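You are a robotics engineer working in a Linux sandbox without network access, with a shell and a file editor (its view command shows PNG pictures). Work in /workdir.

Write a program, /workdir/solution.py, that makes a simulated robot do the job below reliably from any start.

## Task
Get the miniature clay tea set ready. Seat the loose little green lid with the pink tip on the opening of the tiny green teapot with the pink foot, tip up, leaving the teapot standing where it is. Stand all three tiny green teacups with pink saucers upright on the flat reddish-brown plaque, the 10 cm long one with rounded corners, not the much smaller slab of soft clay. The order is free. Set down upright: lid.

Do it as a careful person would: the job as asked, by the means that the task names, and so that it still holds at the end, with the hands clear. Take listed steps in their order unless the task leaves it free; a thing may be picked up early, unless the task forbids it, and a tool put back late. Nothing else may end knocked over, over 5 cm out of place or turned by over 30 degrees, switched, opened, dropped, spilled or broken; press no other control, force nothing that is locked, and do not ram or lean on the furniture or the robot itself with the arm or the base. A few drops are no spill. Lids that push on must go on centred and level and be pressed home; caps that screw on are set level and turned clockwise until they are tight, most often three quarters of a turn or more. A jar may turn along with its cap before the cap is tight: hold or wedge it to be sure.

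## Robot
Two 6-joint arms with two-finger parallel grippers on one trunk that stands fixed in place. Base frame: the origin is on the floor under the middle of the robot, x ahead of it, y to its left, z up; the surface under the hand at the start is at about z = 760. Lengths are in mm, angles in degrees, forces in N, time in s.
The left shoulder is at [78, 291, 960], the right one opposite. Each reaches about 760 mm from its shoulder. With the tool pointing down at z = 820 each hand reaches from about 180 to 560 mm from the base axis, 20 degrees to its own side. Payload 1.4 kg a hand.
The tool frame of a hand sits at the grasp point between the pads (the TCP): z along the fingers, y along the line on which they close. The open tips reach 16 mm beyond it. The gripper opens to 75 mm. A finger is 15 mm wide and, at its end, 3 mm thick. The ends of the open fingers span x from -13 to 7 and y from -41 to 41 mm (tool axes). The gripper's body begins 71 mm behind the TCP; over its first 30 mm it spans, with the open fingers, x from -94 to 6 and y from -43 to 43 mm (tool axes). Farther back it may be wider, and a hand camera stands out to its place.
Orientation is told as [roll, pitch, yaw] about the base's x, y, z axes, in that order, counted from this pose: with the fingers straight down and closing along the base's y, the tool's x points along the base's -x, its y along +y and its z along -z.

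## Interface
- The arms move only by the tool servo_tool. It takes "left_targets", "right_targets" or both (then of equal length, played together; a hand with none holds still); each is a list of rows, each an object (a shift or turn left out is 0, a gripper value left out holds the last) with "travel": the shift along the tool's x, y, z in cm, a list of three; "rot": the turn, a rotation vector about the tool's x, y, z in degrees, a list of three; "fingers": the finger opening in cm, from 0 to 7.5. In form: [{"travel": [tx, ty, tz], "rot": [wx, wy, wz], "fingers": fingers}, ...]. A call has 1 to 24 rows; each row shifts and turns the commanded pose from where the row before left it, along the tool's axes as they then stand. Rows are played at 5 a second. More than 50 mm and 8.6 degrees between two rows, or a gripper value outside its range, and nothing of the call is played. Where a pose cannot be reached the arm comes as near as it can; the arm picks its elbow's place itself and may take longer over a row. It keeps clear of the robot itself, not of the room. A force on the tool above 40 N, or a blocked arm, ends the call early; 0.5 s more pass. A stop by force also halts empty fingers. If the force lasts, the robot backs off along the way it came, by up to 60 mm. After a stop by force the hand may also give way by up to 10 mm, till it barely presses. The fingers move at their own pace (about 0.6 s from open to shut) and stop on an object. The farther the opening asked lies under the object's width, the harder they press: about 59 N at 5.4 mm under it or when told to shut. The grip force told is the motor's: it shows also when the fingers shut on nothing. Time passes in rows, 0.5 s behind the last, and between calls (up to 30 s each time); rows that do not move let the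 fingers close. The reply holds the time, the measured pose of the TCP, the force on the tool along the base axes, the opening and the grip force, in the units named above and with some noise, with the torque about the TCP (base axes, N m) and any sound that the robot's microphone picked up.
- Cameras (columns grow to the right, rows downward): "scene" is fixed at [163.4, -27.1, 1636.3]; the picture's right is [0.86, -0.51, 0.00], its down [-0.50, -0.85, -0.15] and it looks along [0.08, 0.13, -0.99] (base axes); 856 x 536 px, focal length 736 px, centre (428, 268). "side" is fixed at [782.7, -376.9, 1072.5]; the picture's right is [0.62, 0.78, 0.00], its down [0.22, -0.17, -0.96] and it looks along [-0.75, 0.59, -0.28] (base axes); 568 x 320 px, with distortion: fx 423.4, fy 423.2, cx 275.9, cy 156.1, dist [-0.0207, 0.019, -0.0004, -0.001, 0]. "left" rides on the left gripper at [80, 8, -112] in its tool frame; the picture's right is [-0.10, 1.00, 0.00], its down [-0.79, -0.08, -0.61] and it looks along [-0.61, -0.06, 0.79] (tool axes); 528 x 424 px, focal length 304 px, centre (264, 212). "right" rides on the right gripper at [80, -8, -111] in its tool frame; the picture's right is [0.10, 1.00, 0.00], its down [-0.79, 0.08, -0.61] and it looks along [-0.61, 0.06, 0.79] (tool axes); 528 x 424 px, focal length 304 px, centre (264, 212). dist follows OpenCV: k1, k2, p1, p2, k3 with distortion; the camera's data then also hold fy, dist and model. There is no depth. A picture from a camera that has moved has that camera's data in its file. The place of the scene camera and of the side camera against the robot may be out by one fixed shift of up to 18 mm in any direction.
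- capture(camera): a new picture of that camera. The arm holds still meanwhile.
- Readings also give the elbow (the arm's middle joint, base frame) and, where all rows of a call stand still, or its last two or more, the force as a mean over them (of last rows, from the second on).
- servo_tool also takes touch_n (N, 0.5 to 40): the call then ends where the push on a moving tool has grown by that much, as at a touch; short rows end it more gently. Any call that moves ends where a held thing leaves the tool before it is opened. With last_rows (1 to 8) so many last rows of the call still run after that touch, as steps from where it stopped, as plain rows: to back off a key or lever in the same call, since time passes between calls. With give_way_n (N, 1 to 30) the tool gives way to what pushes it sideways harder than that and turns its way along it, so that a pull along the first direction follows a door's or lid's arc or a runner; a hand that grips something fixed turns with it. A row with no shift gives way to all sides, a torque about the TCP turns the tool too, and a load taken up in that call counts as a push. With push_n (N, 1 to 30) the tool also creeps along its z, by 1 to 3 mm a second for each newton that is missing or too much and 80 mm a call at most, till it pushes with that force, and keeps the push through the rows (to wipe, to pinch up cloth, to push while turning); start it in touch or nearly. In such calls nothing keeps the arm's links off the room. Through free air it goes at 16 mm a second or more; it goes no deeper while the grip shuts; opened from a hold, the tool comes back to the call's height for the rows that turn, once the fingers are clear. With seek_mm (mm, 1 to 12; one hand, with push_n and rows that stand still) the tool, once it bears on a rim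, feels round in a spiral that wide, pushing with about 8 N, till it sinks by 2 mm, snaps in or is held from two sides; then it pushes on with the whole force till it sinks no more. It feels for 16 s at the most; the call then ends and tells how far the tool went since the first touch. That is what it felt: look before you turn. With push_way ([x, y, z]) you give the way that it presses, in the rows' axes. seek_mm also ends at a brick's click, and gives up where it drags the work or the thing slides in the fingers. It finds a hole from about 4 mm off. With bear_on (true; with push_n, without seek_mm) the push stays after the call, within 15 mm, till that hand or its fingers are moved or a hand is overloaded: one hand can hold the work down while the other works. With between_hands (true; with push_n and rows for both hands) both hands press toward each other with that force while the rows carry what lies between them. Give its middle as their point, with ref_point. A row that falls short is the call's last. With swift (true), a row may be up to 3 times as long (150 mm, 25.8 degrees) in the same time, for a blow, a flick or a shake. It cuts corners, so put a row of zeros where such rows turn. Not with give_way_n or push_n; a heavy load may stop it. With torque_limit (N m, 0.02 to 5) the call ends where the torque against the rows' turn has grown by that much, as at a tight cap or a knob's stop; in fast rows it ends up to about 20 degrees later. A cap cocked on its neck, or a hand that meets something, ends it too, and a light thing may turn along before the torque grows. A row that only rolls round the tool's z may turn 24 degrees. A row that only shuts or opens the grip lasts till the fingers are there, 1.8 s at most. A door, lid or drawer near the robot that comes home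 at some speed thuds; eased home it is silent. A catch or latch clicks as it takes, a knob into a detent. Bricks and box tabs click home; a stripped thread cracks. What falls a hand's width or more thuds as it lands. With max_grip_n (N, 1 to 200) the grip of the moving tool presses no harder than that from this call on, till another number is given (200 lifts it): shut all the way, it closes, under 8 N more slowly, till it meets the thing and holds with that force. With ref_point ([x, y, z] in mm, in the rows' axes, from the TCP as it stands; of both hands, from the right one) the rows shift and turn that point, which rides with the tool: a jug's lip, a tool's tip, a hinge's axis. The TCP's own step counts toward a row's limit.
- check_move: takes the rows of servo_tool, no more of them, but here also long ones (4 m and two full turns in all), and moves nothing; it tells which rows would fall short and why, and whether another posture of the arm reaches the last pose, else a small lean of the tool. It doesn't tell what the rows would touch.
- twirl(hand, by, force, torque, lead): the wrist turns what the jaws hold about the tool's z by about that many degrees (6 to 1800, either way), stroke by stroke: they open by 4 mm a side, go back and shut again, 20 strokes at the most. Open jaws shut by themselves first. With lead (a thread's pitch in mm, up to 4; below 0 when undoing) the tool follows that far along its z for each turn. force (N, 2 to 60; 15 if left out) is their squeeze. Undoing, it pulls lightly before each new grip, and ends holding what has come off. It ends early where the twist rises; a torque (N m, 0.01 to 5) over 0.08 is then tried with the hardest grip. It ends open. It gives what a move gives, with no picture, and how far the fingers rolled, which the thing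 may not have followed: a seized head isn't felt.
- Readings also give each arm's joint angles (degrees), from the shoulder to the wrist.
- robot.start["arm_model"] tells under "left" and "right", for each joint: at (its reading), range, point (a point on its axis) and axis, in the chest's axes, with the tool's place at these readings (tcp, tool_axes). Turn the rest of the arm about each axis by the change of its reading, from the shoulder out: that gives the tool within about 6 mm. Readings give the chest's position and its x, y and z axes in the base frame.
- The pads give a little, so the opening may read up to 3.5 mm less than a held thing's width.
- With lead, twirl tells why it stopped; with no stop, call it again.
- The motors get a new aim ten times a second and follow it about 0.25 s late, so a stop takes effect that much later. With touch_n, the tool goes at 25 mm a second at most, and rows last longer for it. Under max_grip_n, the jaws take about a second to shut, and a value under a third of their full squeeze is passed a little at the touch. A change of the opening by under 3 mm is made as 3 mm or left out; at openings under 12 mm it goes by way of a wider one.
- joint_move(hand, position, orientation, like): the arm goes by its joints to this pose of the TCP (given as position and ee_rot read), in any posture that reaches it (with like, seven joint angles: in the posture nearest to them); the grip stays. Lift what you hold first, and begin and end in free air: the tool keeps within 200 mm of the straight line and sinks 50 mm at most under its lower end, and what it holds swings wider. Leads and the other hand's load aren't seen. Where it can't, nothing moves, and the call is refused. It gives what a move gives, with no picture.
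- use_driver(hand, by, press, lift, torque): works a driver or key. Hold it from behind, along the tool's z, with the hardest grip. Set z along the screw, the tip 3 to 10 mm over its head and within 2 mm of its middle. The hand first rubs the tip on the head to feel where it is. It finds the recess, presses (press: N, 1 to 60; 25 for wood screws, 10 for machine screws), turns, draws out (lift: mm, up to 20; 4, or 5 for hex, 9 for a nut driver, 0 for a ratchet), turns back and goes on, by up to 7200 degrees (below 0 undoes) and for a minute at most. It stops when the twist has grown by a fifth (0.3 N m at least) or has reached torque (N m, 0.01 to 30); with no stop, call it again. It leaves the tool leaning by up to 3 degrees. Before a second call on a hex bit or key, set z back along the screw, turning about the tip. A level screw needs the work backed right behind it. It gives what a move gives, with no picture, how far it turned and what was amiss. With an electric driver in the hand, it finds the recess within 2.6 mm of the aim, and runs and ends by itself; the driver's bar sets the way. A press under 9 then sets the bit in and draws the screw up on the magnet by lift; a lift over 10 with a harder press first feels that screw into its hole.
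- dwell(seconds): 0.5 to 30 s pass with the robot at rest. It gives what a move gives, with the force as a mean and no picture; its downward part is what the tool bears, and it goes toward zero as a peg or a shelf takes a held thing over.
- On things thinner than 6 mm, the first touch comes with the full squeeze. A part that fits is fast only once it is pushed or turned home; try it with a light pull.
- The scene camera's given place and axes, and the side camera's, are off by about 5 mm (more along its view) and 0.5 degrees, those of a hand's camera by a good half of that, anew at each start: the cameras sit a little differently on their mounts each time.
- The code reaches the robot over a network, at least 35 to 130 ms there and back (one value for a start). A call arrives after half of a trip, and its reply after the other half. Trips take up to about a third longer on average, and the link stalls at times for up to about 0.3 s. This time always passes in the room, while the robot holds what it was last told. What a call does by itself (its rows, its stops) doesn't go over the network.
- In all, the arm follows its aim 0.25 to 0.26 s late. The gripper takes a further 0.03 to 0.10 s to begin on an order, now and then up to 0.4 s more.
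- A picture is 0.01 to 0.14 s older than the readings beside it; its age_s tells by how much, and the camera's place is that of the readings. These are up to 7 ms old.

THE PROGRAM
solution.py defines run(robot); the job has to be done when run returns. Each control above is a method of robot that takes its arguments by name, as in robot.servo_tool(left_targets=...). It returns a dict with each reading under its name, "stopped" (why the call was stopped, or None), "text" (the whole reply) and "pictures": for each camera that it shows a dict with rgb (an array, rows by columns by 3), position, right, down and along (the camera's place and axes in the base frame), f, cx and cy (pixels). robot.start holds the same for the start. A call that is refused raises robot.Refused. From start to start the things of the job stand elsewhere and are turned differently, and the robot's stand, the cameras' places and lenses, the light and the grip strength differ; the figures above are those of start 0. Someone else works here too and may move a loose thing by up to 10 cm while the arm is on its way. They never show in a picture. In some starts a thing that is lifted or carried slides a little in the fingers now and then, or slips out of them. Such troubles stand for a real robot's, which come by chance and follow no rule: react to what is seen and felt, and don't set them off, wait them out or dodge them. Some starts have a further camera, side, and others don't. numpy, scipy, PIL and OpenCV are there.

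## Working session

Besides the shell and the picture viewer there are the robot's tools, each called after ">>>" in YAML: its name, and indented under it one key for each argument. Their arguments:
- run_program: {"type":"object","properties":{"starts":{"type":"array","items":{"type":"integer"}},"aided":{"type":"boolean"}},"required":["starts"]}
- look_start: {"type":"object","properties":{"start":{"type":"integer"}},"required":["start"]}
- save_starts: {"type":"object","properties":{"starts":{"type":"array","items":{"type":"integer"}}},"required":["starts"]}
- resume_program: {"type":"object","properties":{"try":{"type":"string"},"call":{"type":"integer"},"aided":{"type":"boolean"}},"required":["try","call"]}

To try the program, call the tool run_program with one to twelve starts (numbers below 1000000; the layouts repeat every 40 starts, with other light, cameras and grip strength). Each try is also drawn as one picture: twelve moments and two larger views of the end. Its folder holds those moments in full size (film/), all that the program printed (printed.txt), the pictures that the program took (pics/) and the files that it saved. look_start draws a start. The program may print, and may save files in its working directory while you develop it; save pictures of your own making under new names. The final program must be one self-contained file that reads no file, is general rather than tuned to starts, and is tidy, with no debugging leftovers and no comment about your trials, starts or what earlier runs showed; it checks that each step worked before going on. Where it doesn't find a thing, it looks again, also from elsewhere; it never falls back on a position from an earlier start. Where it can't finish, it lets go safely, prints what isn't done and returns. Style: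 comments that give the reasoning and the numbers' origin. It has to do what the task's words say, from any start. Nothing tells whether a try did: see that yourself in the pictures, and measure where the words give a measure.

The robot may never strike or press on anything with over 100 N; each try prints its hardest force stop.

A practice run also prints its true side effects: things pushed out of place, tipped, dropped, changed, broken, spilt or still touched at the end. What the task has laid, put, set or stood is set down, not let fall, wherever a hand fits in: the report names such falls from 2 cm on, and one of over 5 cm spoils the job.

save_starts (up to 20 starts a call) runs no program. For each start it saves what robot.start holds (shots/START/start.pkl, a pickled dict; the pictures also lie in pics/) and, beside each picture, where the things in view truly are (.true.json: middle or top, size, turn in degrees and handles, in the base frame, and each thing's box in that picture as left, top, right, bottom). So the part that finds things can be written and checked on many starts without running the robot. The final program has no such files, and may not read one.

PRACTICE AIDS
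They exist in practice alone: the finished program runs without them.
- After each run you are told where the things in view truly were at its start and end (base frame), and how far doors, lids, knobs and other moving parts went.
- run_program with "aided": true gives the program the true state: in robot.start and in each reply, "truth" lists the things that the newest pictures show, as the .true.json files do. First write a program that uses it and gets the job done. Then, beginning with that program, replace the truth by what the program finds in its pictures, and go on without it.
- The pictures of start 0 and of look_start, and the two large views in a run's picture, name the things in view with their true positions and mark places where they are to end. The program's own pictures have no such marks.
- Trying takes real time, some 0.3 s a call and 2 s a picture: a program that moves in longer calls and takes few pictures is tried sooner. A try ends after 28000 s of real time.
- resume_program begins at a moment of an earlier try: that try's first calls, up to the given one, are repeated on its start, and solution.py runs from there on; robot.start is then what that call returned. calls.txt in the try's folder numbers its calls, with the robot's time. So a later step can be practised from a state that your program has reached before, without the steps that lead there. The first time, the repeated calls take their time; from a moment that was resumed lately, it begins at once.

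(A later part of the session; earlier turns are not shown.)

```bash
cd /workdir && sh build.sh && ls -la . src && wc -l src/* && cat build.sh && cat src/10_vision.py
```

```text
.:
total 284
drwxr-xr-x  8 agent agent  4096 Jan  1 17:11 .
drwxr-xr-x 22 root  root   4096 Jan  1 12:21 ..
-rw-r--r--  1 agent agent  1650 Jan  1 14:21 an1.py
-rw-r--r--  1 agent agent   495 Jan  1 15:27 an10.py
-rw-r--r--  1 agent agent   508 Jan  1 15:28 an11.py
-rw-r--r--  1 agent agent   593 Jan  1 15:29 an12.py
-rw-r--r--  1 agent agent   238 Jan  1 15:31 an13.py
-rw-r--r--  1 agent agent   873 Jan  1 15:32 an14.py
-rw-r--r--  1 agent agent   760 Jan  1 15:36 an15.py
-rw-r--r--  1 agent agent   246 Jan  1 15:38 an16.py
-rw-r--r--  1 agent agent   273 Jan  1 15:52 an17.py
-rw-r--r--  1 agent agent  1003 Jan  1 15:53 an18.py
-rw-r--r--  1 agent agent  1277 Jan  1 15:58 an19.py
-rw-r--r--  1 agent agent  1010 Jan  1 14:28 an2.py
-rw-r--r--  1 agent agent   559 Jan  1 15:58 an20.py
-rw-r--r--  1 agent agent  2085 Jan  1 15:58 an21.py
-rw-r--r--  1 agent agent   661 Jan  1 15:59 an22.py
-rw-r--r--  1 agent agent   470 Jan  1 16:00 an23.py
-rw-r--r--  1 agent agent   309 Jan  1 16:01 an24.py
-rw-r--r--  1 agent agent  1822 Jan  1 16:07 an25.py
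-rw-r--r--  1 agent agent  2003 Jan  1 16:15 an26.py
-rw-r--r--  1 agent agent  1180 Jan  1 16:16 an27.py
-rw-r--r--  1 agent agent   494 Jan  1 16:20 an28.py
-rw-r--r--  1 agent agent   931 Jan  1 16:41 an29.py
-rw-r--r--  1 agent agent  3016 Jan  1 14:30 an3.py
-rw-r--r--  1 agent agent   872 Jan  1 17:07 an30.py
-rw-r--r--  1 agent agent   598 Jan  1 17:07 an31.py
-rw-r--r--  1 agent agent   546 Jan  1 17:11 an32.py
-rw-r--r--  1 agent agent  1749 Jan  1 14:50 an4.py
-rw-r--r--  1 agent agent   856 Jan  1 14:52 an5.py
-rw-r--r--  1 agent agent  3837 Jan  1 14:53 an6.py
-rw-r--r--  1 agent agent  1584 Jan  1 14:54 an7.py
-rw-r--r--  1 agent agent  2920 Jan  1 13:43 base.py
-rw-r--r--  1 agent agent   206 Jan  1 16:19 build.sh
-rw-r--r--  1 agent agent 46237 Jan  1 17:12 core.py
-rw-r--r--  1 agent agent  1168 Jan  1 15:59 dv.py
-rwxr-xr-x  1 agent agent    41 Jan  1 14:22 last.sh
-rw-r--r--  1 agent agent   433 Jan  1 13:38 mont.py
drwxr-xr-x  2 agent agent  4096 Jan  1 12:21 pics
-rw-r--r--  1 agent agent   600 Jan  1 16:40 pics.py
-rw-r--r--  1 agent agent   405 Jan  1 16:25 res.py
drwxr-xr-x 39 agent agent  4096 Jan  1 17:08 runs
drwxr-xr-x 42 agent agent  4096 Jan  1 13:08 shots
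-rw-r--r--  1 agent agent 47797 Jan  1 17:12 solution.py
drwxr-xr-x  2 agent agent  4096 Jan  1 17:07 src
drwxr-xr-x  3 agent agent  4096 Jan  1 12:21 start0
-rw-r--r--  1 agent agent   840 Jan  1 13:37 tr.py
drwxr-xr-x  2 agent agent  4096 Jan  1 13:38 v
-rw-r--r--  1 agent agent  1921 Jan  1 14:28 vis0.py

src:
total 92
drwxr-xr-x 2 agent agent  4096 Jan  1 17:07 .
drwxr-xr-x 8 agent agent  4096 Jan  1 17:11 ..
-rw-r--r-- 1 agent agent  6370 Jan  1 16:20 10_vision.py
-rw-r--r-- 1 agent agent  7872 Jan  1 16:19 20_fit.py
-rw-r--r-- 1 agent agent  3026 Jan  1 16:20 30_find.py
-rw-r--r-- 1 agent agent 10421 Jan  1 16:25 40_arm.py
-rw-r--r-- 1 agent agent 18526 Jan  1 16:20 50_job.py
-rw-r--r-- 1 agent agent  1060 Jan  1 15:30 dev_close.py
-rw-r--r-- 1 agent agent  2499 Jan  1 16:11 dev_collect.py
-rw-r--r-- 1 agent agent  2672 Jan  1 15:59 dev_cups.py
-rw-r--r-- 1 agent agent  5382 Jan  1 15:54 dev_exp.py
-rw-r--r-- 1 agent agent   981 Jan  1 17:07 dev_joint.py
-rw-r--r-- 1 agent agent  1086 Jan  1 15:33 dev_probe.py
-rw-r--r-- 1 agent agent  1582 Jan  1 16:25 dev_wrap.py
  149 src/10_vision.py
  159 src/20_fit.py
   61 src/30_find.py
  215 src/40_arm.py
  410 src/50_job.py
   20 src/dev_close.py
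   46 src/dev_collect.py
   45 src/dev_cups.py
   86 src/dev_exp.py
   22 src/dev_joint.py
   20 src/dev_probe.py
   33 src/dev_wrap.py
 1266 total
cd /workdir
cat src/10_vision.py src/20_fit.py src/30_find.py src/40_arm.py src/5*.py > core.py
cat core.py src/dev_wrap.py > solution.py
echo 'def dbg(*a):print(*a)' >> core.py
python -c "import solution"
from collections import namedtuple

import numpy as np
import cv2
from scipy.optimize import least_squares
from scipy.spatial.transform import Rotation

UP = np.array([0.0, 0.0, 1.0])
DOWN_POSE = np.diag([-1.0, 1.0, -1.0])


def turn(degrees):
    """Rotation matrix of a rotation vector in degrees."""
    return Rotation.from_rotvec(np.radians(degrees)).as_matrix()


def turn_of(matrix):
    return np.degrees(Rotation.from_matrix(matrix).as_rotvec())


def tool_axes(roll, pitch, yaw):
    return Rotation.from_euler('xyz', [roll, pitch, yaw], degrees=True).as_matrix() @ DOWN_POSE


def unit(v):
    return v / np.linalg.norm(v, axis=-1, keepdims=True)


def apart(a, b):
    """Distance seen from above."""
    return float(np.hypot(*(a - b)[:2]))


def bead(radius, height, half_width, half_height):
    """Profile (r, z) of a rounded rim that reaches out to radius at height."""
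    t = np.radians(np.arange(-90, 91, 15))
    return np.c_[radius - half_width * (1 - np.cos(t)), height + half_height * np.sin(t)]


def lathe(profile, n=48):
    """Surface points of a profile (r, z) turned about the z axis."""
    t = np.arange(n) * 2 * np.pi / n
    return np.array([(r * np.cos(a), r * np.sin(a), z) for r, z in profile for a in t])


def sample(image, uv):
    uv = np.asarray(uv, np.float32) - 0.5
    return cv2.remap(image, uv[..., 0], uv[..., 1], cv2.INTER_CUBIC, borderMode=cv2.BORDER_REPLICATE)


COLOURS = {
    'dark': lambda r, g, b: -(r + g + b) / 3,
    'olive': lambda r, g, b: g - b,
    'pink': lambda r, g, b: (r + b) / 2 - g,
    'not pink': lambda r, g, b: g - (r + b) / 2,
    'coral': lambda r, g, b: r - g - np.maximum(b - g, 0),
    'red': lambda r, g, b: r - (g + b) / 2,
    'is pink': lambda r, g, b: ((np.minimum(r, 1.5 * b) - g - 2 * np.maximum(b - r, 0)) / (r + 15)).clip(0, 1),
    'is olive': lambda r, g, b: ((g - b - np.maximum(r - g, 0)) / (np.maximum(r, g) + 15)).clip(0, 1),
    'tip': lambda r, g, b: ((r - g + np.minimum(b - g, 0) / 2) / (r + 15)).clip(0, 1),
    'plain': lambda r, g, b: (np.minimum(np.minimum(r, g), b) + 5) / np.maximum(np.maximum(r, g), b).clip(60),
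    'wood': lambda r, g, b: (abs((g - b) / (r - b).clip(1) - 0.58) < 0.17) * (abs(b / (r + 1) - 0.52) < 0.2) * np.float32(1),
    'is red': lambda r, g, b: ((r - g - abs(g - b)) / (r + 15)).clip(0, 1),
}


class View:
    def __init__(self, picture, position=None, axes=None):
        rgb = np.asarray(picture['rgb'], np.float32)
        some = rgb[::4, ::4].reshape(-1, 3)
        top = some.max(1)
        greyness = some.min(1) / (top + 1) * (top >= 0.9 * np.median(top))
        self.rgb = rgb * 150 / np.median(some[greyness >= min(0.68, np.percentile(greyness, 90))], axis=0)
        self.f = picture['f']
        self.centre = np.array([picture['cx'], picture['cy']], float)
        self.position = np.array(picture['position'], float) if position is None else position
        self.axes = np.array([picture[k] for k in ('right', 'down', 'along')], float) if axes is None else axes
        self.hidden = np.zeros(self.rgb.shape[:2], np.uint8)
        self._channels = {}

    def project(self, points):
        v = (np.asarray(points) - self.position) @ self.axes.T
        return self.centre + self.f * v[..., :2] / v[..., 2:]

    def ray(self, uv):
        v = (np.asarray(uv, float) - self.centre) / self.f
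        return unit(np.concatenate([v, np.ones(v.shape[:-1] + (1,))], -1) @ self.axes)

    def at_height(self, uv, z):
        d = self.ray(uv)
        return self.position + d * (z - self.position[2]) / d[..., 2:]

    def scale(self, point):
        return self.f / ((point - self.position) @ self.axes[2])

    def channel(self, name):
        if name == 'open' and name not in self._channels:
            bare = np.uint8((self.channel('plain') > 0.7) | (self.channel('wood') > 0))
            self._channels[name] = cv2.erode(cv2.medianBlur(bare, 3), np.ones((9, 9), np.uint8))
        if name not in self._channels:
            r, g, b = np.moveaxis(cv2.GaussianBlur(self.rgb, (0, 0), 0.5), 2, 0)
            self._channels[name] = np.ascontiguousarray(COLOURS[name](r, g, b))
            if name == 'plain':
                self._channels[name][self.hidden > 0] = 0
        return self._channels[name]

    def values(self, name, points):
        """A channel's values where these points show; 0 for those that are hidden or out of view."""
        uv = self.project(points)
        seen = is_clear(self.hidden, uv) & ((points - self.position) @ self.axes[2] > 0)
        x, y = np.where(seen, uv.T, 0).astype(int)
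        return self.channel(name)[y, x] * seen

    def from_above(self, image, centre, half):
        """The image laid on the level plane through centre: 1 px a mm, x along the columns."""
        corners = np.array([(0, 0), (1, 0), (1, 1), (0, 1)]) * 20.0
        uv = self.project(centre + np.c_[corners, np.zeros(4)]) - 0.5
        warp = cv2.getPerspectiveTransform(np.float32(corners + half), np.float32(uv))
        return cv2.warpPerspective(image, warp, (2 * half + 1,) * 2, flags=cv2.INTER_LINEAR | cv2.WARP_INVERSE_MAP)

    def cover(self, points, grow=2, mask=None):
        mask = self.hidden.copy() if mask is None else mask
        hull = cv2.convexHull(np.round((self.project(points) - 0.5) * 8).astype(np.int32))
        cv2.fillConvexPoly(mask, hull, 1, shift=3)
        cv2.polylines(mask, [hull], True, 1, 2 * grow, shift=3)
        return mask


def is_clear(mask, uv):
    x, y = np.floor(uv).astype(int).T
    inside = (x > 2) & (y > 2) & (x < mask.shape[1] - 3) & (y < mask.shape[0] - 3)
    return inside & (mask[np.where(inside, y, 0), np.where(inside, x, 0)] == 0)


def find_edges(image, uv, normals, reach):
    s = np.arange(-reach - 2, reach + 2.01, 0.25)
    values = sample(image, uv[:, None] + normals[:, None] * s[None, :, None])
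    fall, s = values[:, :-4] - values[:, 4:], s[2:-2]
    best = (fall * (abs(s) <= reach)).argmax(1)
    strength = fall[np.arange(len(uv)), best]
    weight = np.maximum(fall - 0.5 * strength[:, None], 0) * (abs(s - s[best][:, None]) < 2)
    shift = (weight * s).sum(1) / np.maximum(weight.sum(1), 1e-6)
    return uv + normals * shift[:, None], strength


def outline(view, points, n=48):
    t = (np.arange(n) + 0.5) * 2 * np.pi / n
    normals = np.c_[np.cos(t), np.sin(t)]
    return (view.project(points) @ normals.T).argmax(0), normals
```

```bash
cd /workdir && cat src/20_fit.py src/30_find.py
```

```text
def rounded_slab(length, width, corner, profile):
    """Points [perimeter, profile, 3] of a rounded rectangle; profile holds (outward, z) pairs."""
    a, b = length / 2 - corner, width / 2 - corner
    path = []
    for k, (sx, sy) in enumerate(((1, 1), (-1, 1), (-1, -1), (1, -1))):
        for t in np.radians(k * 90 + np.array([11, 34, 56, 79])):
            path.append((sx * a, sy * b, np.cos(t), np.sin(t)))
        normal = ((0, 1), (-1, 0), (0, -1), (1, 0))[k]
        for s in np.linspace(1, -1, 10 if k % 2 else 16):
            path.append((sx * a, sy * b * s, *normal) if k % 2 else (sx * a * s, sy * b, *normal))
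    return np.array([[(x + nx * (corner + r), y + ny * (corner + r), z) for r, z in profile]
                     for x, y, nx, ny in path])


LID = dict(parts=[('olive', lathe(np.r_[bead(3.4, 0.6, 0.6, 0.6), bead(5.85, 4.6, 2.8, 2.05), bead(4.45, 7.9, 2.5, 1.65)]), None)],
           anchor=4.6)
LID_TIP = 11.0
MOUTH_HEIGHT = 21.7
POT_BODY = lathe(np.r_[bead(8.2, 14.5, 4, 8), [(8.2, 21.1)]], 16)
POT = dict(parts=[('pink', lathe(bead(11.77, 3.6, 2.5, 2.5)), POT_BODY),
                  ('coral', lathe(bead(8.03, MOUTH_HEIGHT, 1.3, 1.3)), None)], anchor=MOUTH_HEIGHT)
MOUTH = dict(parts=[('dark', lathe([(4.02, MOUTH_HEIGHT)]), None)], anchor=MOUTH_HEIGHT)
CUP_RIM = 9.5
CUP = dict(parts=[('not pink', lathe([(3.25, CUP_RIM)]), None)], anchor=CUP_RIM)
PLAQUE = dict(points=rounded_slab(100, 70, 12, bead(0, 3, 1.5, 3)), channel='red')


def trace(view, shape, foot, axes, reach):
    """The outline of a turned body: its points about the foot, the edges found, their normals, and
    how many points should have been seen."""
    marks, seen = [], 0
    for k, (channel, surface, blocker) in enumerate(shape['parts']):
        if 'imprint' in shape:
            points, normals = shape['imprint'][k]
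        else:
            index, normals = outline(view, foot + surface @ axes.T)
            points = surface[index] @ axes.T
        uv = view.project(foot + points)
        ok = is_clear(view.hidden if blocker is None else view.cover(foot + blocker @ axes.T), uv)
        seen += ok.sum()
        edges = uv
        if ok.any():
            edges, strength = find_edges(view.channel(channel), uv, normals, reach)
            ok &= strength > max(2.5, 0.3 * np.percentile(strength[ok], 75))
        marks.append((points[ok], edges[ok], normals[ok]))
    return marks, seen


def fit_round(view, shape, foot, axes=np.eye(3), fixed_range=False):
    """Fits a turned body's outline.  Returns its foot and the share of the outline that agrees."""
    start = foot
    along = unit(foot + axes[:, 2] * shape['anchor'] - view.position)
    stiffness = 30.0 if fixed_range else 0.03
    for reach in (3, 2, 1.5):
        marks, seen = trace(view, shape, foot, axes, reach)
        points, edges, normals = map(np.concatenate, zip(*marks))
        if len(points) < 10:
            return start, 0.0

        def misfit(x):
            return np.r_[((view.project(x + points) - edges) * normals).sum(1), stiffness * (x - start) @ along]

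        result = least_squares(misfit, foot, loss='soft_l1' if reach > 2 else 'cauchy', f_scale=0.4)
        foot = result.x
    return foot, (abs(result.fun[:-1]) < 0.7).sum() / seen


def imprint(view, shape, foot):
    """The shape with its outline as this picture shows it, lumps and all."""
    marks = []
    for points, edges, normals in trace(view, shape, foot, np.eye(3), 2)[0]:
        shift = (edges - view.project(foot + points)) @ view.axes[:2]
        marks.append((points + shift / view.scale(foot + points)[:, None], normals))
    return dict(shape, imprint=marks)


def spot(view, channel, point, reach, radius):
    """Centre (px) and strength of the best round spot of that radius within reach (mm) of a point."""
    scale, uv = view.scale(point), view.project(point)
    s = np.arange(-reach - 4 * radius, reach + 4 * radius + 0.01, 0.2)
    grid = np.stack(np.meshgrid(s, s), -1)
    patch = sample(view.channel(channel), uv + grid * scale)
    score = cv2.GaussianBlur(patch, (0, 0), 3 * radius) - cv2.GaussianBlur(patch, (0, 0), 7 * radius)
    score[np.linalg.norm(grid, axis=2) > reach] = 0
    best = grid.reshape(-1, 2)[score.argmax()]
    weight = np.maximum(score - 0.6 * score.max(), 1e-9) * (np.linalg.norm(grid - best, axis=2) < 1.5 * radius)
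    return uv + scale * (grid * weight[..., None]).sum((0, 1)) / weight.sum(), score.max()


def fit_slab(view, shape, centre, yaw, tilt_weight=0.3):
    """Fits a rounded slab.  Returns centre, yaw, the turn that tilts it, and the share that agrees."""
    def axes(x):
        return turn([x[4], x[5], 0]) @ turn([0, 0, x[3]])

    x = np.r_[centre, yaw, 0, 0]
    count = len(shape['points'])
    for reach in (8, 5, 3, 2):
        uv = view.project(x[:3] + shape['points'] @ axes(x).T)
        middle = uv.mean(1)
        tangent = np.roll(middle, -1, 0) - np.roll(middle, 1, 0)
        normals = unit(np.c_[-tangent[:, 1], tangent[:, 0]])
        index = (uv * normals[:, None]).sum(2).argmax(1)
        points, uv = shape['points'][np.arange(count), index], uv[np.arange(count), index]
        found, strength = find_edges(view.channel(shape['channel']), uv, normals, reach)
        ok = is_clear(view.hidden, uv) & (strength > 2)
        if ok.sum() < 20:
            return centre, yaw, np.eye(3), 0.0

        def misfit(y):
            error = ((view.project(y[:3] + points @ axes(y).T) - found) * normals).sum(1)
            return np.r_[error[ok], 0.02 * (y[:3] - centre), tilt_weight * y[4:]]

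        result = least_squares(misfit, x, loss='soft_l1' if reach > 3 else 'cauchy', f_scale=0.5)
        x = result.x
    return x[:3], x[3], turn([x[4], x[5], 0]), (abs(result.fun[:-5]) < 0.8).sum() / count


def finger_outline(width):
    points, tangents, signs = [], [], []
    edges = (((6.5, 2.7, 16), (6.5, 5.5, 0), 0.15, 1, 8, 1), ((6.5, 0, 16), (6.5, 2.7, 16), 0.35, 0.65, 3, 1),
             ((6.5, 0, 16), (-4.2, 0, 16), 0.3, 0.85, 4, -1), ((-4.2, 0, 16), (-13.3, 0, 6), 0.15, 1, 5, -1))
    for side in (1, -1):
        for a, b, first, last, n, outward in edges:
            a, b = [(np.array(v) + [0, width / 2, 0]) * [1, side, 1] for v in (a, b)]
            points += [a + s * (b - a) for s in np.linspace(first, last, n)]
            tangents += [unit(b - a)] * n
            signs += [side * outward] * n
    return np.array(points), np.array(tangents), np.array(signs)


def fit_mount(picture, axes, told, width):
    """Place of the hand's camera in the tool frame, from the outline of the open fingertips."""
    view = View(picture, told, axes)
    points, tangents, signs = finger_outline(width)
    uv = view.project(points)
    t = view.project(points + tangents) - uv
    normals = unit(np.c_[t[:, 1], -t[:, 0]]) * signs[:, None]
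    dark = view.channel('dark')
    shifts = np.mgrid[-16:17, -16:17].reshape(2, -1).T
    trial = uv + shifts[:, None]
    score = np.log((10 - sample(dark, trial + 1.5 * normals)) / (10 - sample(dark, trial - 1.5 * normals)))
    place = told - shifts[score.clip(-0.3, 0.4).sum(1).argmax()] @ axes[:2] / view.scale(points[0])
    for reach in (4, 2, 1.5):
        found, strength = find_edges(dark, view.project(points - place + told), normals, reach)

        def misfit(x):
            error = ((view.project(points - x + told) - found) * normals).sum(1)
            return np.r_[error * (strength > 4), 0.05 * (x - told)]

        result = least_squares(misfit, place, loss='soft_l1' if reach > 2 else 'cauchy', f_scale=0.25)
        place = result.x
    return place, np.mean((abs(result.fun[:-3]) < 0.5) & (strength > 4))


def level(view, foot, height, floor):
    """Slides a thing along the line of sight to its point at that height until it stands on the floor."""
    return view.at_height(view.project(foot + height * UP), floor + height) - height * UP


CUES = {
    'pot': (('is red', 22, 6.6, 20, 0.06, 0.15), ('is olive', 21, 2, 50, 0.02, 0.1), ('is pink', 4, 10, 70, 0.2, 0.4),
            ('is pink', 4, 19, 90, 0.25, 0.1)),
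    'cup': (('is pink', 9.5, 4.2, 15, 0.15, 0.31), ('is pink', 2, 6.3, 85, 0.2, 0.4), ('is pink', 9.5, 1, 30, 0.55, 0.38),
            ('is pink', 5, 14, 90, 0.3, 0.15)),
    'lid': (('is olive', 6, 3.7, 35, 0.08, 0.2), ('tip', 11, 0.7, 50, 0.08, 0.24), ('plain', 5, 10, 7, 0.5, 0.7),
            ('plain', 5, 14, 20, 0.5, 0.7)),
}


Thing = namedtuple('Thing', 'kind score foot')


def circle(centre, radius, n=36):
    t = np.arange(n) * 2 * np.pi / n
    return centre + radius * np.c_[np.cos(t), np.sin(t), np.zeros(n)]


def find_things(view, centre, half):
    """The upright things within half (mm) of centre, best first."""
    found = []
    for kind, cues in CUES.items():
        y, x = np.mgrid[20:2 * half + 21, 20:2 * half + 21].reshape(2, -1)
        score, spare = np.ones(len(x)), np.zeros(len(x))
        for channel, height, radius, percent, none, full in cues:
            above = view.from_above(view.channel(channel), centre + height * UP, half + 20)
            dx, dy, _ = np.round(circle(0, radius, 16)).astype(int).T
            values = np.sort(above[y[:, None] + dy, x[:, None] + dx])[:, round(percent * 0.15)]
            mark = (values - none) / (full - none)
            score, spare = score * mark.clip(0, 1), spare + mark
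            x, y, score, spare = [a[score > 0.4] for a in (x, y, score, spare)]
        score = score * (1 + 0.02 * spare)
        for k in np.argsort(-score):
            foot = centre + [x[k] - half - 20, y[k] - half - 20, 0]
            if all(apart(foot, other.foot) > 12 for other in found if other.kind == kind):
                found.append(Thing(kind, score[k], foot))
    return sorted(found, key=lambda thing: -thing.score)


def is_on_red(view, foot):
    return np.median(view.values('is red', circle(foot + 5 * UP, 13))) > 0.17


def handle_direction(view, foot):
    """Where a cup's handle points, in degrees.  If it does not show, it is behind the cup."""
    ring = np.mean([view.values('olive', circle(foot + 6.5 * UP, r)) for r in (7.5, 8.5, 9.5)], 0)
    peak = ring - np.maximum(np.roll(ring, 3), np.roll(ring, -3))
    return 10.0 * peak.argmax() if peak.max() > 8 else np.degrees(np.arctan2(*(foot - view.position)[1::-1]))


def find_plaque(view, centre, half):
    """Middle of the plaque's underside and the direction of its long side, or None."""
    red = np.uint8(view.from_above(view.channel('is red'), centre + 5 * UP, half) > 0.17)
    red = cv2.morphologyEx(red, cv2.MORPH_OPEN, np.ones((5, 5), np.uint8))
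    for contour in cv2.findContours(red, cv2.RETR_EXTERNAL, cv2.CHAIN_APPROX_SIMPLE)[0]:
        (x, y), (a, b), angle = cv2.minAreaRect(contour)
        if abs(max(a, b) - 100) < 18 and abs(min(a, b) - 70) < 14 and cv2.contourArea(contour) > 0.6 * a * b:
            return centre + [x - half, y - half, 0], angle + (90 if a < b else 0)
    return None
```

```bash
cd /workdir && cat src/40_arm.py src/dev_wrap.py
```

```text
TIP = np.array([1.2, 0.0, 16.0])
FINGER_TIP = np.array([(x, y, z) for x, z, t in ((6.5, 16, 2.7), (-4.2, 16, 2.7), (6.5, -4, 6.3), (-22.5, -4, 6.3))
                       for y in (0, t)])
BODY = np.array([(x, y, z) for x in (-94, 8) for y in (-45, 45) for z in (-69, -100)])
CAMERA_BOX = np.array([(x, y, z) for x in (60, 100) for y in (-25, 25) for z in (-92, -130)])
PEDESTAL = (175, 897)
FINGER_ROOT = np.r_[FINGER_TIP[4:], [(6.5, 0, -71), (6.5, 38, -71), (-94, 0, -71), (-94, 38, -71)]]


TABLE = 760.0
CRUISE = TABLE + 125


class Setback(Exception):
    """A step did not work out.  The hand is put in order and the task is taken up anew."""


def angle_about(axis, a, b):
    return np.degrees(np.arctan2(np.cross(a, b) @ axis, a @ b - (a @ axis) * (b @ axis)))


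class Arm:
    def __init__(self, robot, name):
        self.robot, self.name = robot, name
        self.note(robot.start)
        self.aim, self.aim_axes = self.tcp.copy(), self.read_axes.copy()
        model = robot.start['arm_model'][name]
        used = [k for k, (low, high) in enumerate(model['range']) if high > low]
        self.at, self.limits = np.array(model['at'])[used], np.array(model['range'])[used]
        chest = np.array(robot.start['chest position'])
        self.pivots, self.joint_axes = np.array(model['point'])[used] + chest, unit(np.array(model['axis'])[used])
        self.model_axes = np.array(model['tool_axes']).T
        self.model_wrist = self.pivots[4] + self.joint_axes[4] * ((self.pivots[5] - self.pivots[4]) @ self.joint_axes[4])
        self.wrist = self.model_axes.T @ (self.model_wrist - model['tcp'] - chest)
        picture = robot.start['pictures'][name]
        self.camera_axes = np.array([picture[k] for k in ('right', 'down', 'along')]) @ self.read_axes
        self.camera_told = self.read_axes.T @ (picture['position'] - self.tcp)
        self.camera = self.camera_told.copy()
        self.lean = np.zeros(3)
        self.side = 1 if name == 'left' else -1
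        self.calibrated = False

    def note(self, reply):
        self.tcp = np.array(reply[self.name + '_position'], float)
        self.read_axes = tool_axes(*reply[self.name + '_ee_rot'])
        self.width = reply[self.name + '_width']

    def heading(self, tcp, axes):
        d = tcp + axes @ self.wrist - self.pivots[0]
        return turn([0, 0, np.degrees(np.arctan2(d[1], d[0]))])

    def error(self, tcp, axes):
        return turn(self.heading(tcp, axes) @ self.lean)

    @property
    def axes(self):
        return self.error(self.tcp, self.read_axes) @ self.read_axes

    @property
    def tip(self):
        return self.tcp + self.axes @ TIP

    def joints(self, tip, axes):
        """Joint angles for a pose, or None where the arm is too short."""
        a, p = self.joint_axes, self.pivots
        wrist = tip + axes @ (self.wrist - TIP)
        base = angle_about(a[0], self.model_wrist - p[0], wrist - p[0])
        back = turn(-base * a[0])
        wrist, axes = p[0] + back @ (wrist - p[0]), back @ axes
        pitch = angle_about(a[1], self.model_wrist - p[3], axes[:, 2])
        reach = wrist - turn(pitch * a[1]) @ (self.model_wrist - p[3]) - p[1]
        upper, fore = p[2] - p[1], p[3] - p[2]
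        cosine = (reach @ reach - upper @ upper - fore @ fore) / (2 * np.linalg.norm(upper) * np.linalg.norm(fore))
        if abs(cosine) > 1:
            return None
        elbow = np.degrees(np.arccos(cosine)) - angle_about(a[1], upper, fore)
        shoulder = angle_about(a[1], upper + turn(elbow * a[1]) @ fore, reach)
        axes = turn(-pitch * a[1]) @ axes
        roll = angle_about(a[4], self.model_axes[:, 2], axes[:, 2])
        spin = angle_about(a[5], self.model_axes[:, 0], turn(-roll * a[4]) @ axes[:, 0])
        return self.at + [base, shoulder, elbow, pitch - shoulder - elbow, roll, spin]

    def reaches(self, tip, axes, margin=4):
        camera = tip + (CAMERA_BOX - TIP) @ axes.T
        if ((camera[:, 0] < PEDESTAL[0]) & (camera[:, 2] < PEDESTAL[1])).any():
            return False
        angles = self.joints(tip, self.error(tip - axes @ TIP, axes).T @ axes)
        return angles is not None and bool(((angles > self.limits[:, 0] + margin) & (angles < self.limits[:, 1] - margin)).all())

    def bearing(self, point):
        return np.degrees(np.arctan2(*(point - self.pivots[0])[1::-1]))

    def easy_axes(self, tip, yaw=0.0):
        """Tool axes with the least lean in which the arm reaches a point, or None."""
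        across = turn([0, 0, self.bearing(tip)])[:, 1]
        for lean in sorted(range(-12, 40, 3), key=abs):
            axes = turn(-lean * across) @ tool_axes(0, 0, yaw)
            if self.reaches(tip, axes):
                return axes
        return None

    def rows_to(self, aim, aim_axes, step):
        """Rows from the commanded pose to another.  The robot keeps only 0.1 mm and 0.1 degrees of a row,
        so the rows are rounded here and each makes up for the one before."""
        start, start_axes = self.aim, self.aim_axes
        spin = turn_of(start_axes.T @ aim_axes)
        count = max(1, int(np.ceil(max(np.linalg.norm(aim - start) / step, np.linalg.norm(spin) / 7))))
        rows = []
        for share in np.arange(1, count + 1) / count:
            travel = np.round(self.aim_axes.T @ (start + share * (aim - start) - self.aim) / 10, 2)
            rot = np.round(turn_of(self.aim_axes.T @ start_axes @ turn(share * spin)), 1)
            self.aim, self.aim_axes = self.aim + self.aim_axes @ travel * 10, self.aim_axes @ turn(rot)
            rows.append({'travel': travel.tolist(), 'rot': rot.tolist()})
        return rows

    def play(self, rows, **options):
        for k in range(0, len(rows), 24):
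            reply = self.robot.servo_tool(**{self.name + '_targets': rows[k:k + 24]}, **options)
            self.note(reply)
            if reply['stopped'] or np.linalg.norm(self.tcp - self.aim) > 28:
                dbg('STOP', reply['stopped'], self.tcp - self.aim)  # dev
                self.aim, self.aim_axes = self.tcp.copy(), self.read_axes.copy()
                raise Setback(reply['stopped'] or 'the arm fell short')
        return reply

    def send(self, aim, aim_axes, step=25.0, fingers=None, rest=0, **options):
        rows = self.rows_to(aim, aim_axes, step) + [{} for _ in range(rest)]
        if fingers is not None:
            rows[0]['fingers'] = fingers / 10
        return self.play(rows, **options)

    def stroke(self, end, height, step=2.5):
        """Comes down to the commanded point end from that much above it, always the same way."""
        across = self.heading(self.tcp, self.read_axes)[:, 1]
        top = end + height * UP
        rows = self.rows_to(np.r_[self.aim[:2], top[2]], self.aim_axes, 40)
        for point, pace in ((top + 7 * across, 8), (top, 2.5), (end, step)):
            rows += self.rows_to(point, self.aim_axes, pace)
        return self.play(rows)

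    def go(self, tip, axes, **options):
        tcp = tip - axes @ TIP
        return self.send(tcp, self.error(tcp, axes).T @ axes, **options)

    def fly(self, tip, axes=None, **options):
        """Goes to a point; to a distant one by way of the cruising height."""
        axes = self.easy_axes(tip) if axes is None else axes
        if axes is None:
            raise Setback('out of reach')
        if apart(tip, self.tip) > 30:
            for point, pose in ((self.tip, self.axes), (tip, axes)):
                high = np.r_[point[:2], CRUISE]
                pose = self.easy_axes(high, np.degrees(np.arctan2(-pose[0, 1], pose[1, 1])))
                if point[2] < CRUISE - 20 and pose is not None:
                    self.go(high, pose, step=35, **options)
        self.go(tip, axes, step=35 if tip[2] > CRUISE - 20 else 20, rest=1, **options)

    def park(self):
        home = np.array([330, 360 * self.side, TABLE + 200])
        if apart(self.tip, home) > 30:
            self.fly(home)

    def touch(self, height):
        """Goes on down until the tool is held up, which is expected with the fingertips at that height."""
        lag = self.tcp[2] - self.aim[2]
        self.nudge((height - 3 - self.tip[2]) * UP)
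        for _ in range(7):
            before = self.tcp[2]
            self.nudge(-2.5 * UP)
            if self.tcp[2] - self.aim[2] > lag + 5 and before - self.tcp[2] < 0.6:
                dbg('touch', self.tip[2] - height, lag, self.tcp[2] - self.aim[2])  # dev
                return
        raise Setback('nothing to touch')

    def nudge(self, shift, step=2.5, **options):
        return self.send(self.aim + shift, self.aim_axes, step=step, **options)

    def settle(self, tip, tolerance, tries=12):
        """Brings the fingertips to within tolerance (ahead, across, up) of a point, as they read."""
        across = unit(self.axes[:, 1] * [1, 1, 0])
        frame = np.array([np.cross(across, UP), across, UP])
        boost, before = np.zeros(3), np.zeros(3)
        for _ in range(tries):
            error = frame @ (tip - self.tip)
            off = abs(error) > tolerance
            if not off.any():
                return True
            stuck = off & (error * before > 0) & (abs(error) > abs(before) - 0.3)
            boost = np.where(stuck, np.minimum(boost + 0.4, 1.2), 0)
            self.nudge((off * (0.8 * error + boost * np.sign(error))) @ frame)
            before = error * off
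        return False

    def grip(self, width, force=None):
        return self.send(self.aim, self.aim_axes, fingers=width, rest=3, **({'max_grip_n': force} if force else {}))

    def look(self):
        reply = self.robot.capture(camera=self.name)
        if self.name + '_position' in reply:
            self.note(reply)
        return self.view_of(reply['pictures'][self.name])

    def view_of(self, picture):
        read_axes = np.array([picture[k] for k in ('right', 'down', 'along')]).T @ self.camera_axes
        tcp = picture['position'] - read_axes @ self.camera_told
        axes = self.error(tcp, read_axes) @ read_axes
        view = View(picture, tcp + axes @ self.camera, self.camera_axes @ axes.T)
        view.picture, view.tool, view.tip = picture, axes, tcp + axes @ TIP
        for side in (1, -1):
            for piece in (FINGER_TIP, FINGER_ROOT):
                view.cover(tcp + ((piece + [0, self.width / 2, 0]) * [1, side, 1]) @ axes.T, mask=view.hidden)
        view.cover(tcp + BODY @ axes.T, mask=view.hidden)
        return view


import pickle, traceback
np.set_printoptions(precision=2, suppress=True, linewidth=200)
LOG, LINES, LAST = [], [], {}
def dbg(*a):
    LINES.append('%3d %5.0f ' % (len(LOG), LAST.get('time_s', 0)) + ' '.join('%.2f' % x if isinstance(x, (float, np.floating)) else str(x) for x in a))
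_look, _note, _run = Arm.look, Arm.note, run
def look(self):
    r = self.robot.capture(camera=self.name); LAST.setdefault('keys', dbg(list(r)) if 'keys' not in LAST else 0)
    if self.name + '_position' in r: self.note(r)
    v = self.view_of(r['pictures'][self.name])
    import sys
    LOG.append(dict(tag=sys._getframe(1).f_code.co_name, picture=v.picture, position=v.position, axes=v.axes, tool=v.tool, tip=v.tip,
                    hidden=v.hidden.copy(), width=self.width, truth=r.get('truth', []), arm=self.name))
    return v
def note(self, reply):
    _note(self, reply); LAST.update(reply)
    for t in reply.get('truth', []):
        if ('teacup' in t['name'] or 'teapot' in t['name']) and t.get('tilt', 0) > 9:
            s = (t['name'][:15], t['centre'], t['tilt'])
            if s != LAST.get(t['name']): LAST[t['name']] = s; dbg('   tilt', *s)
    for k in reply:
        if 'sound' in k and reply[k]: dbg('   sound', reply[k])
Arm.look, Arm.note = look, note
def run(robot):
    try:
        _run(robot)
    except Exception:
        print(traceback.format_exc()[-600:])
    finally:
        pickle.dump(LOG, open('log.pkl', 'wb')); open('dbg.txt', 'w').write('\n'.join(LINES) + '\n')
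        print(len(LOG), 'pictures;', '; '.join(l[10:70] for l in LINES if 'SETBACK' in l))
```

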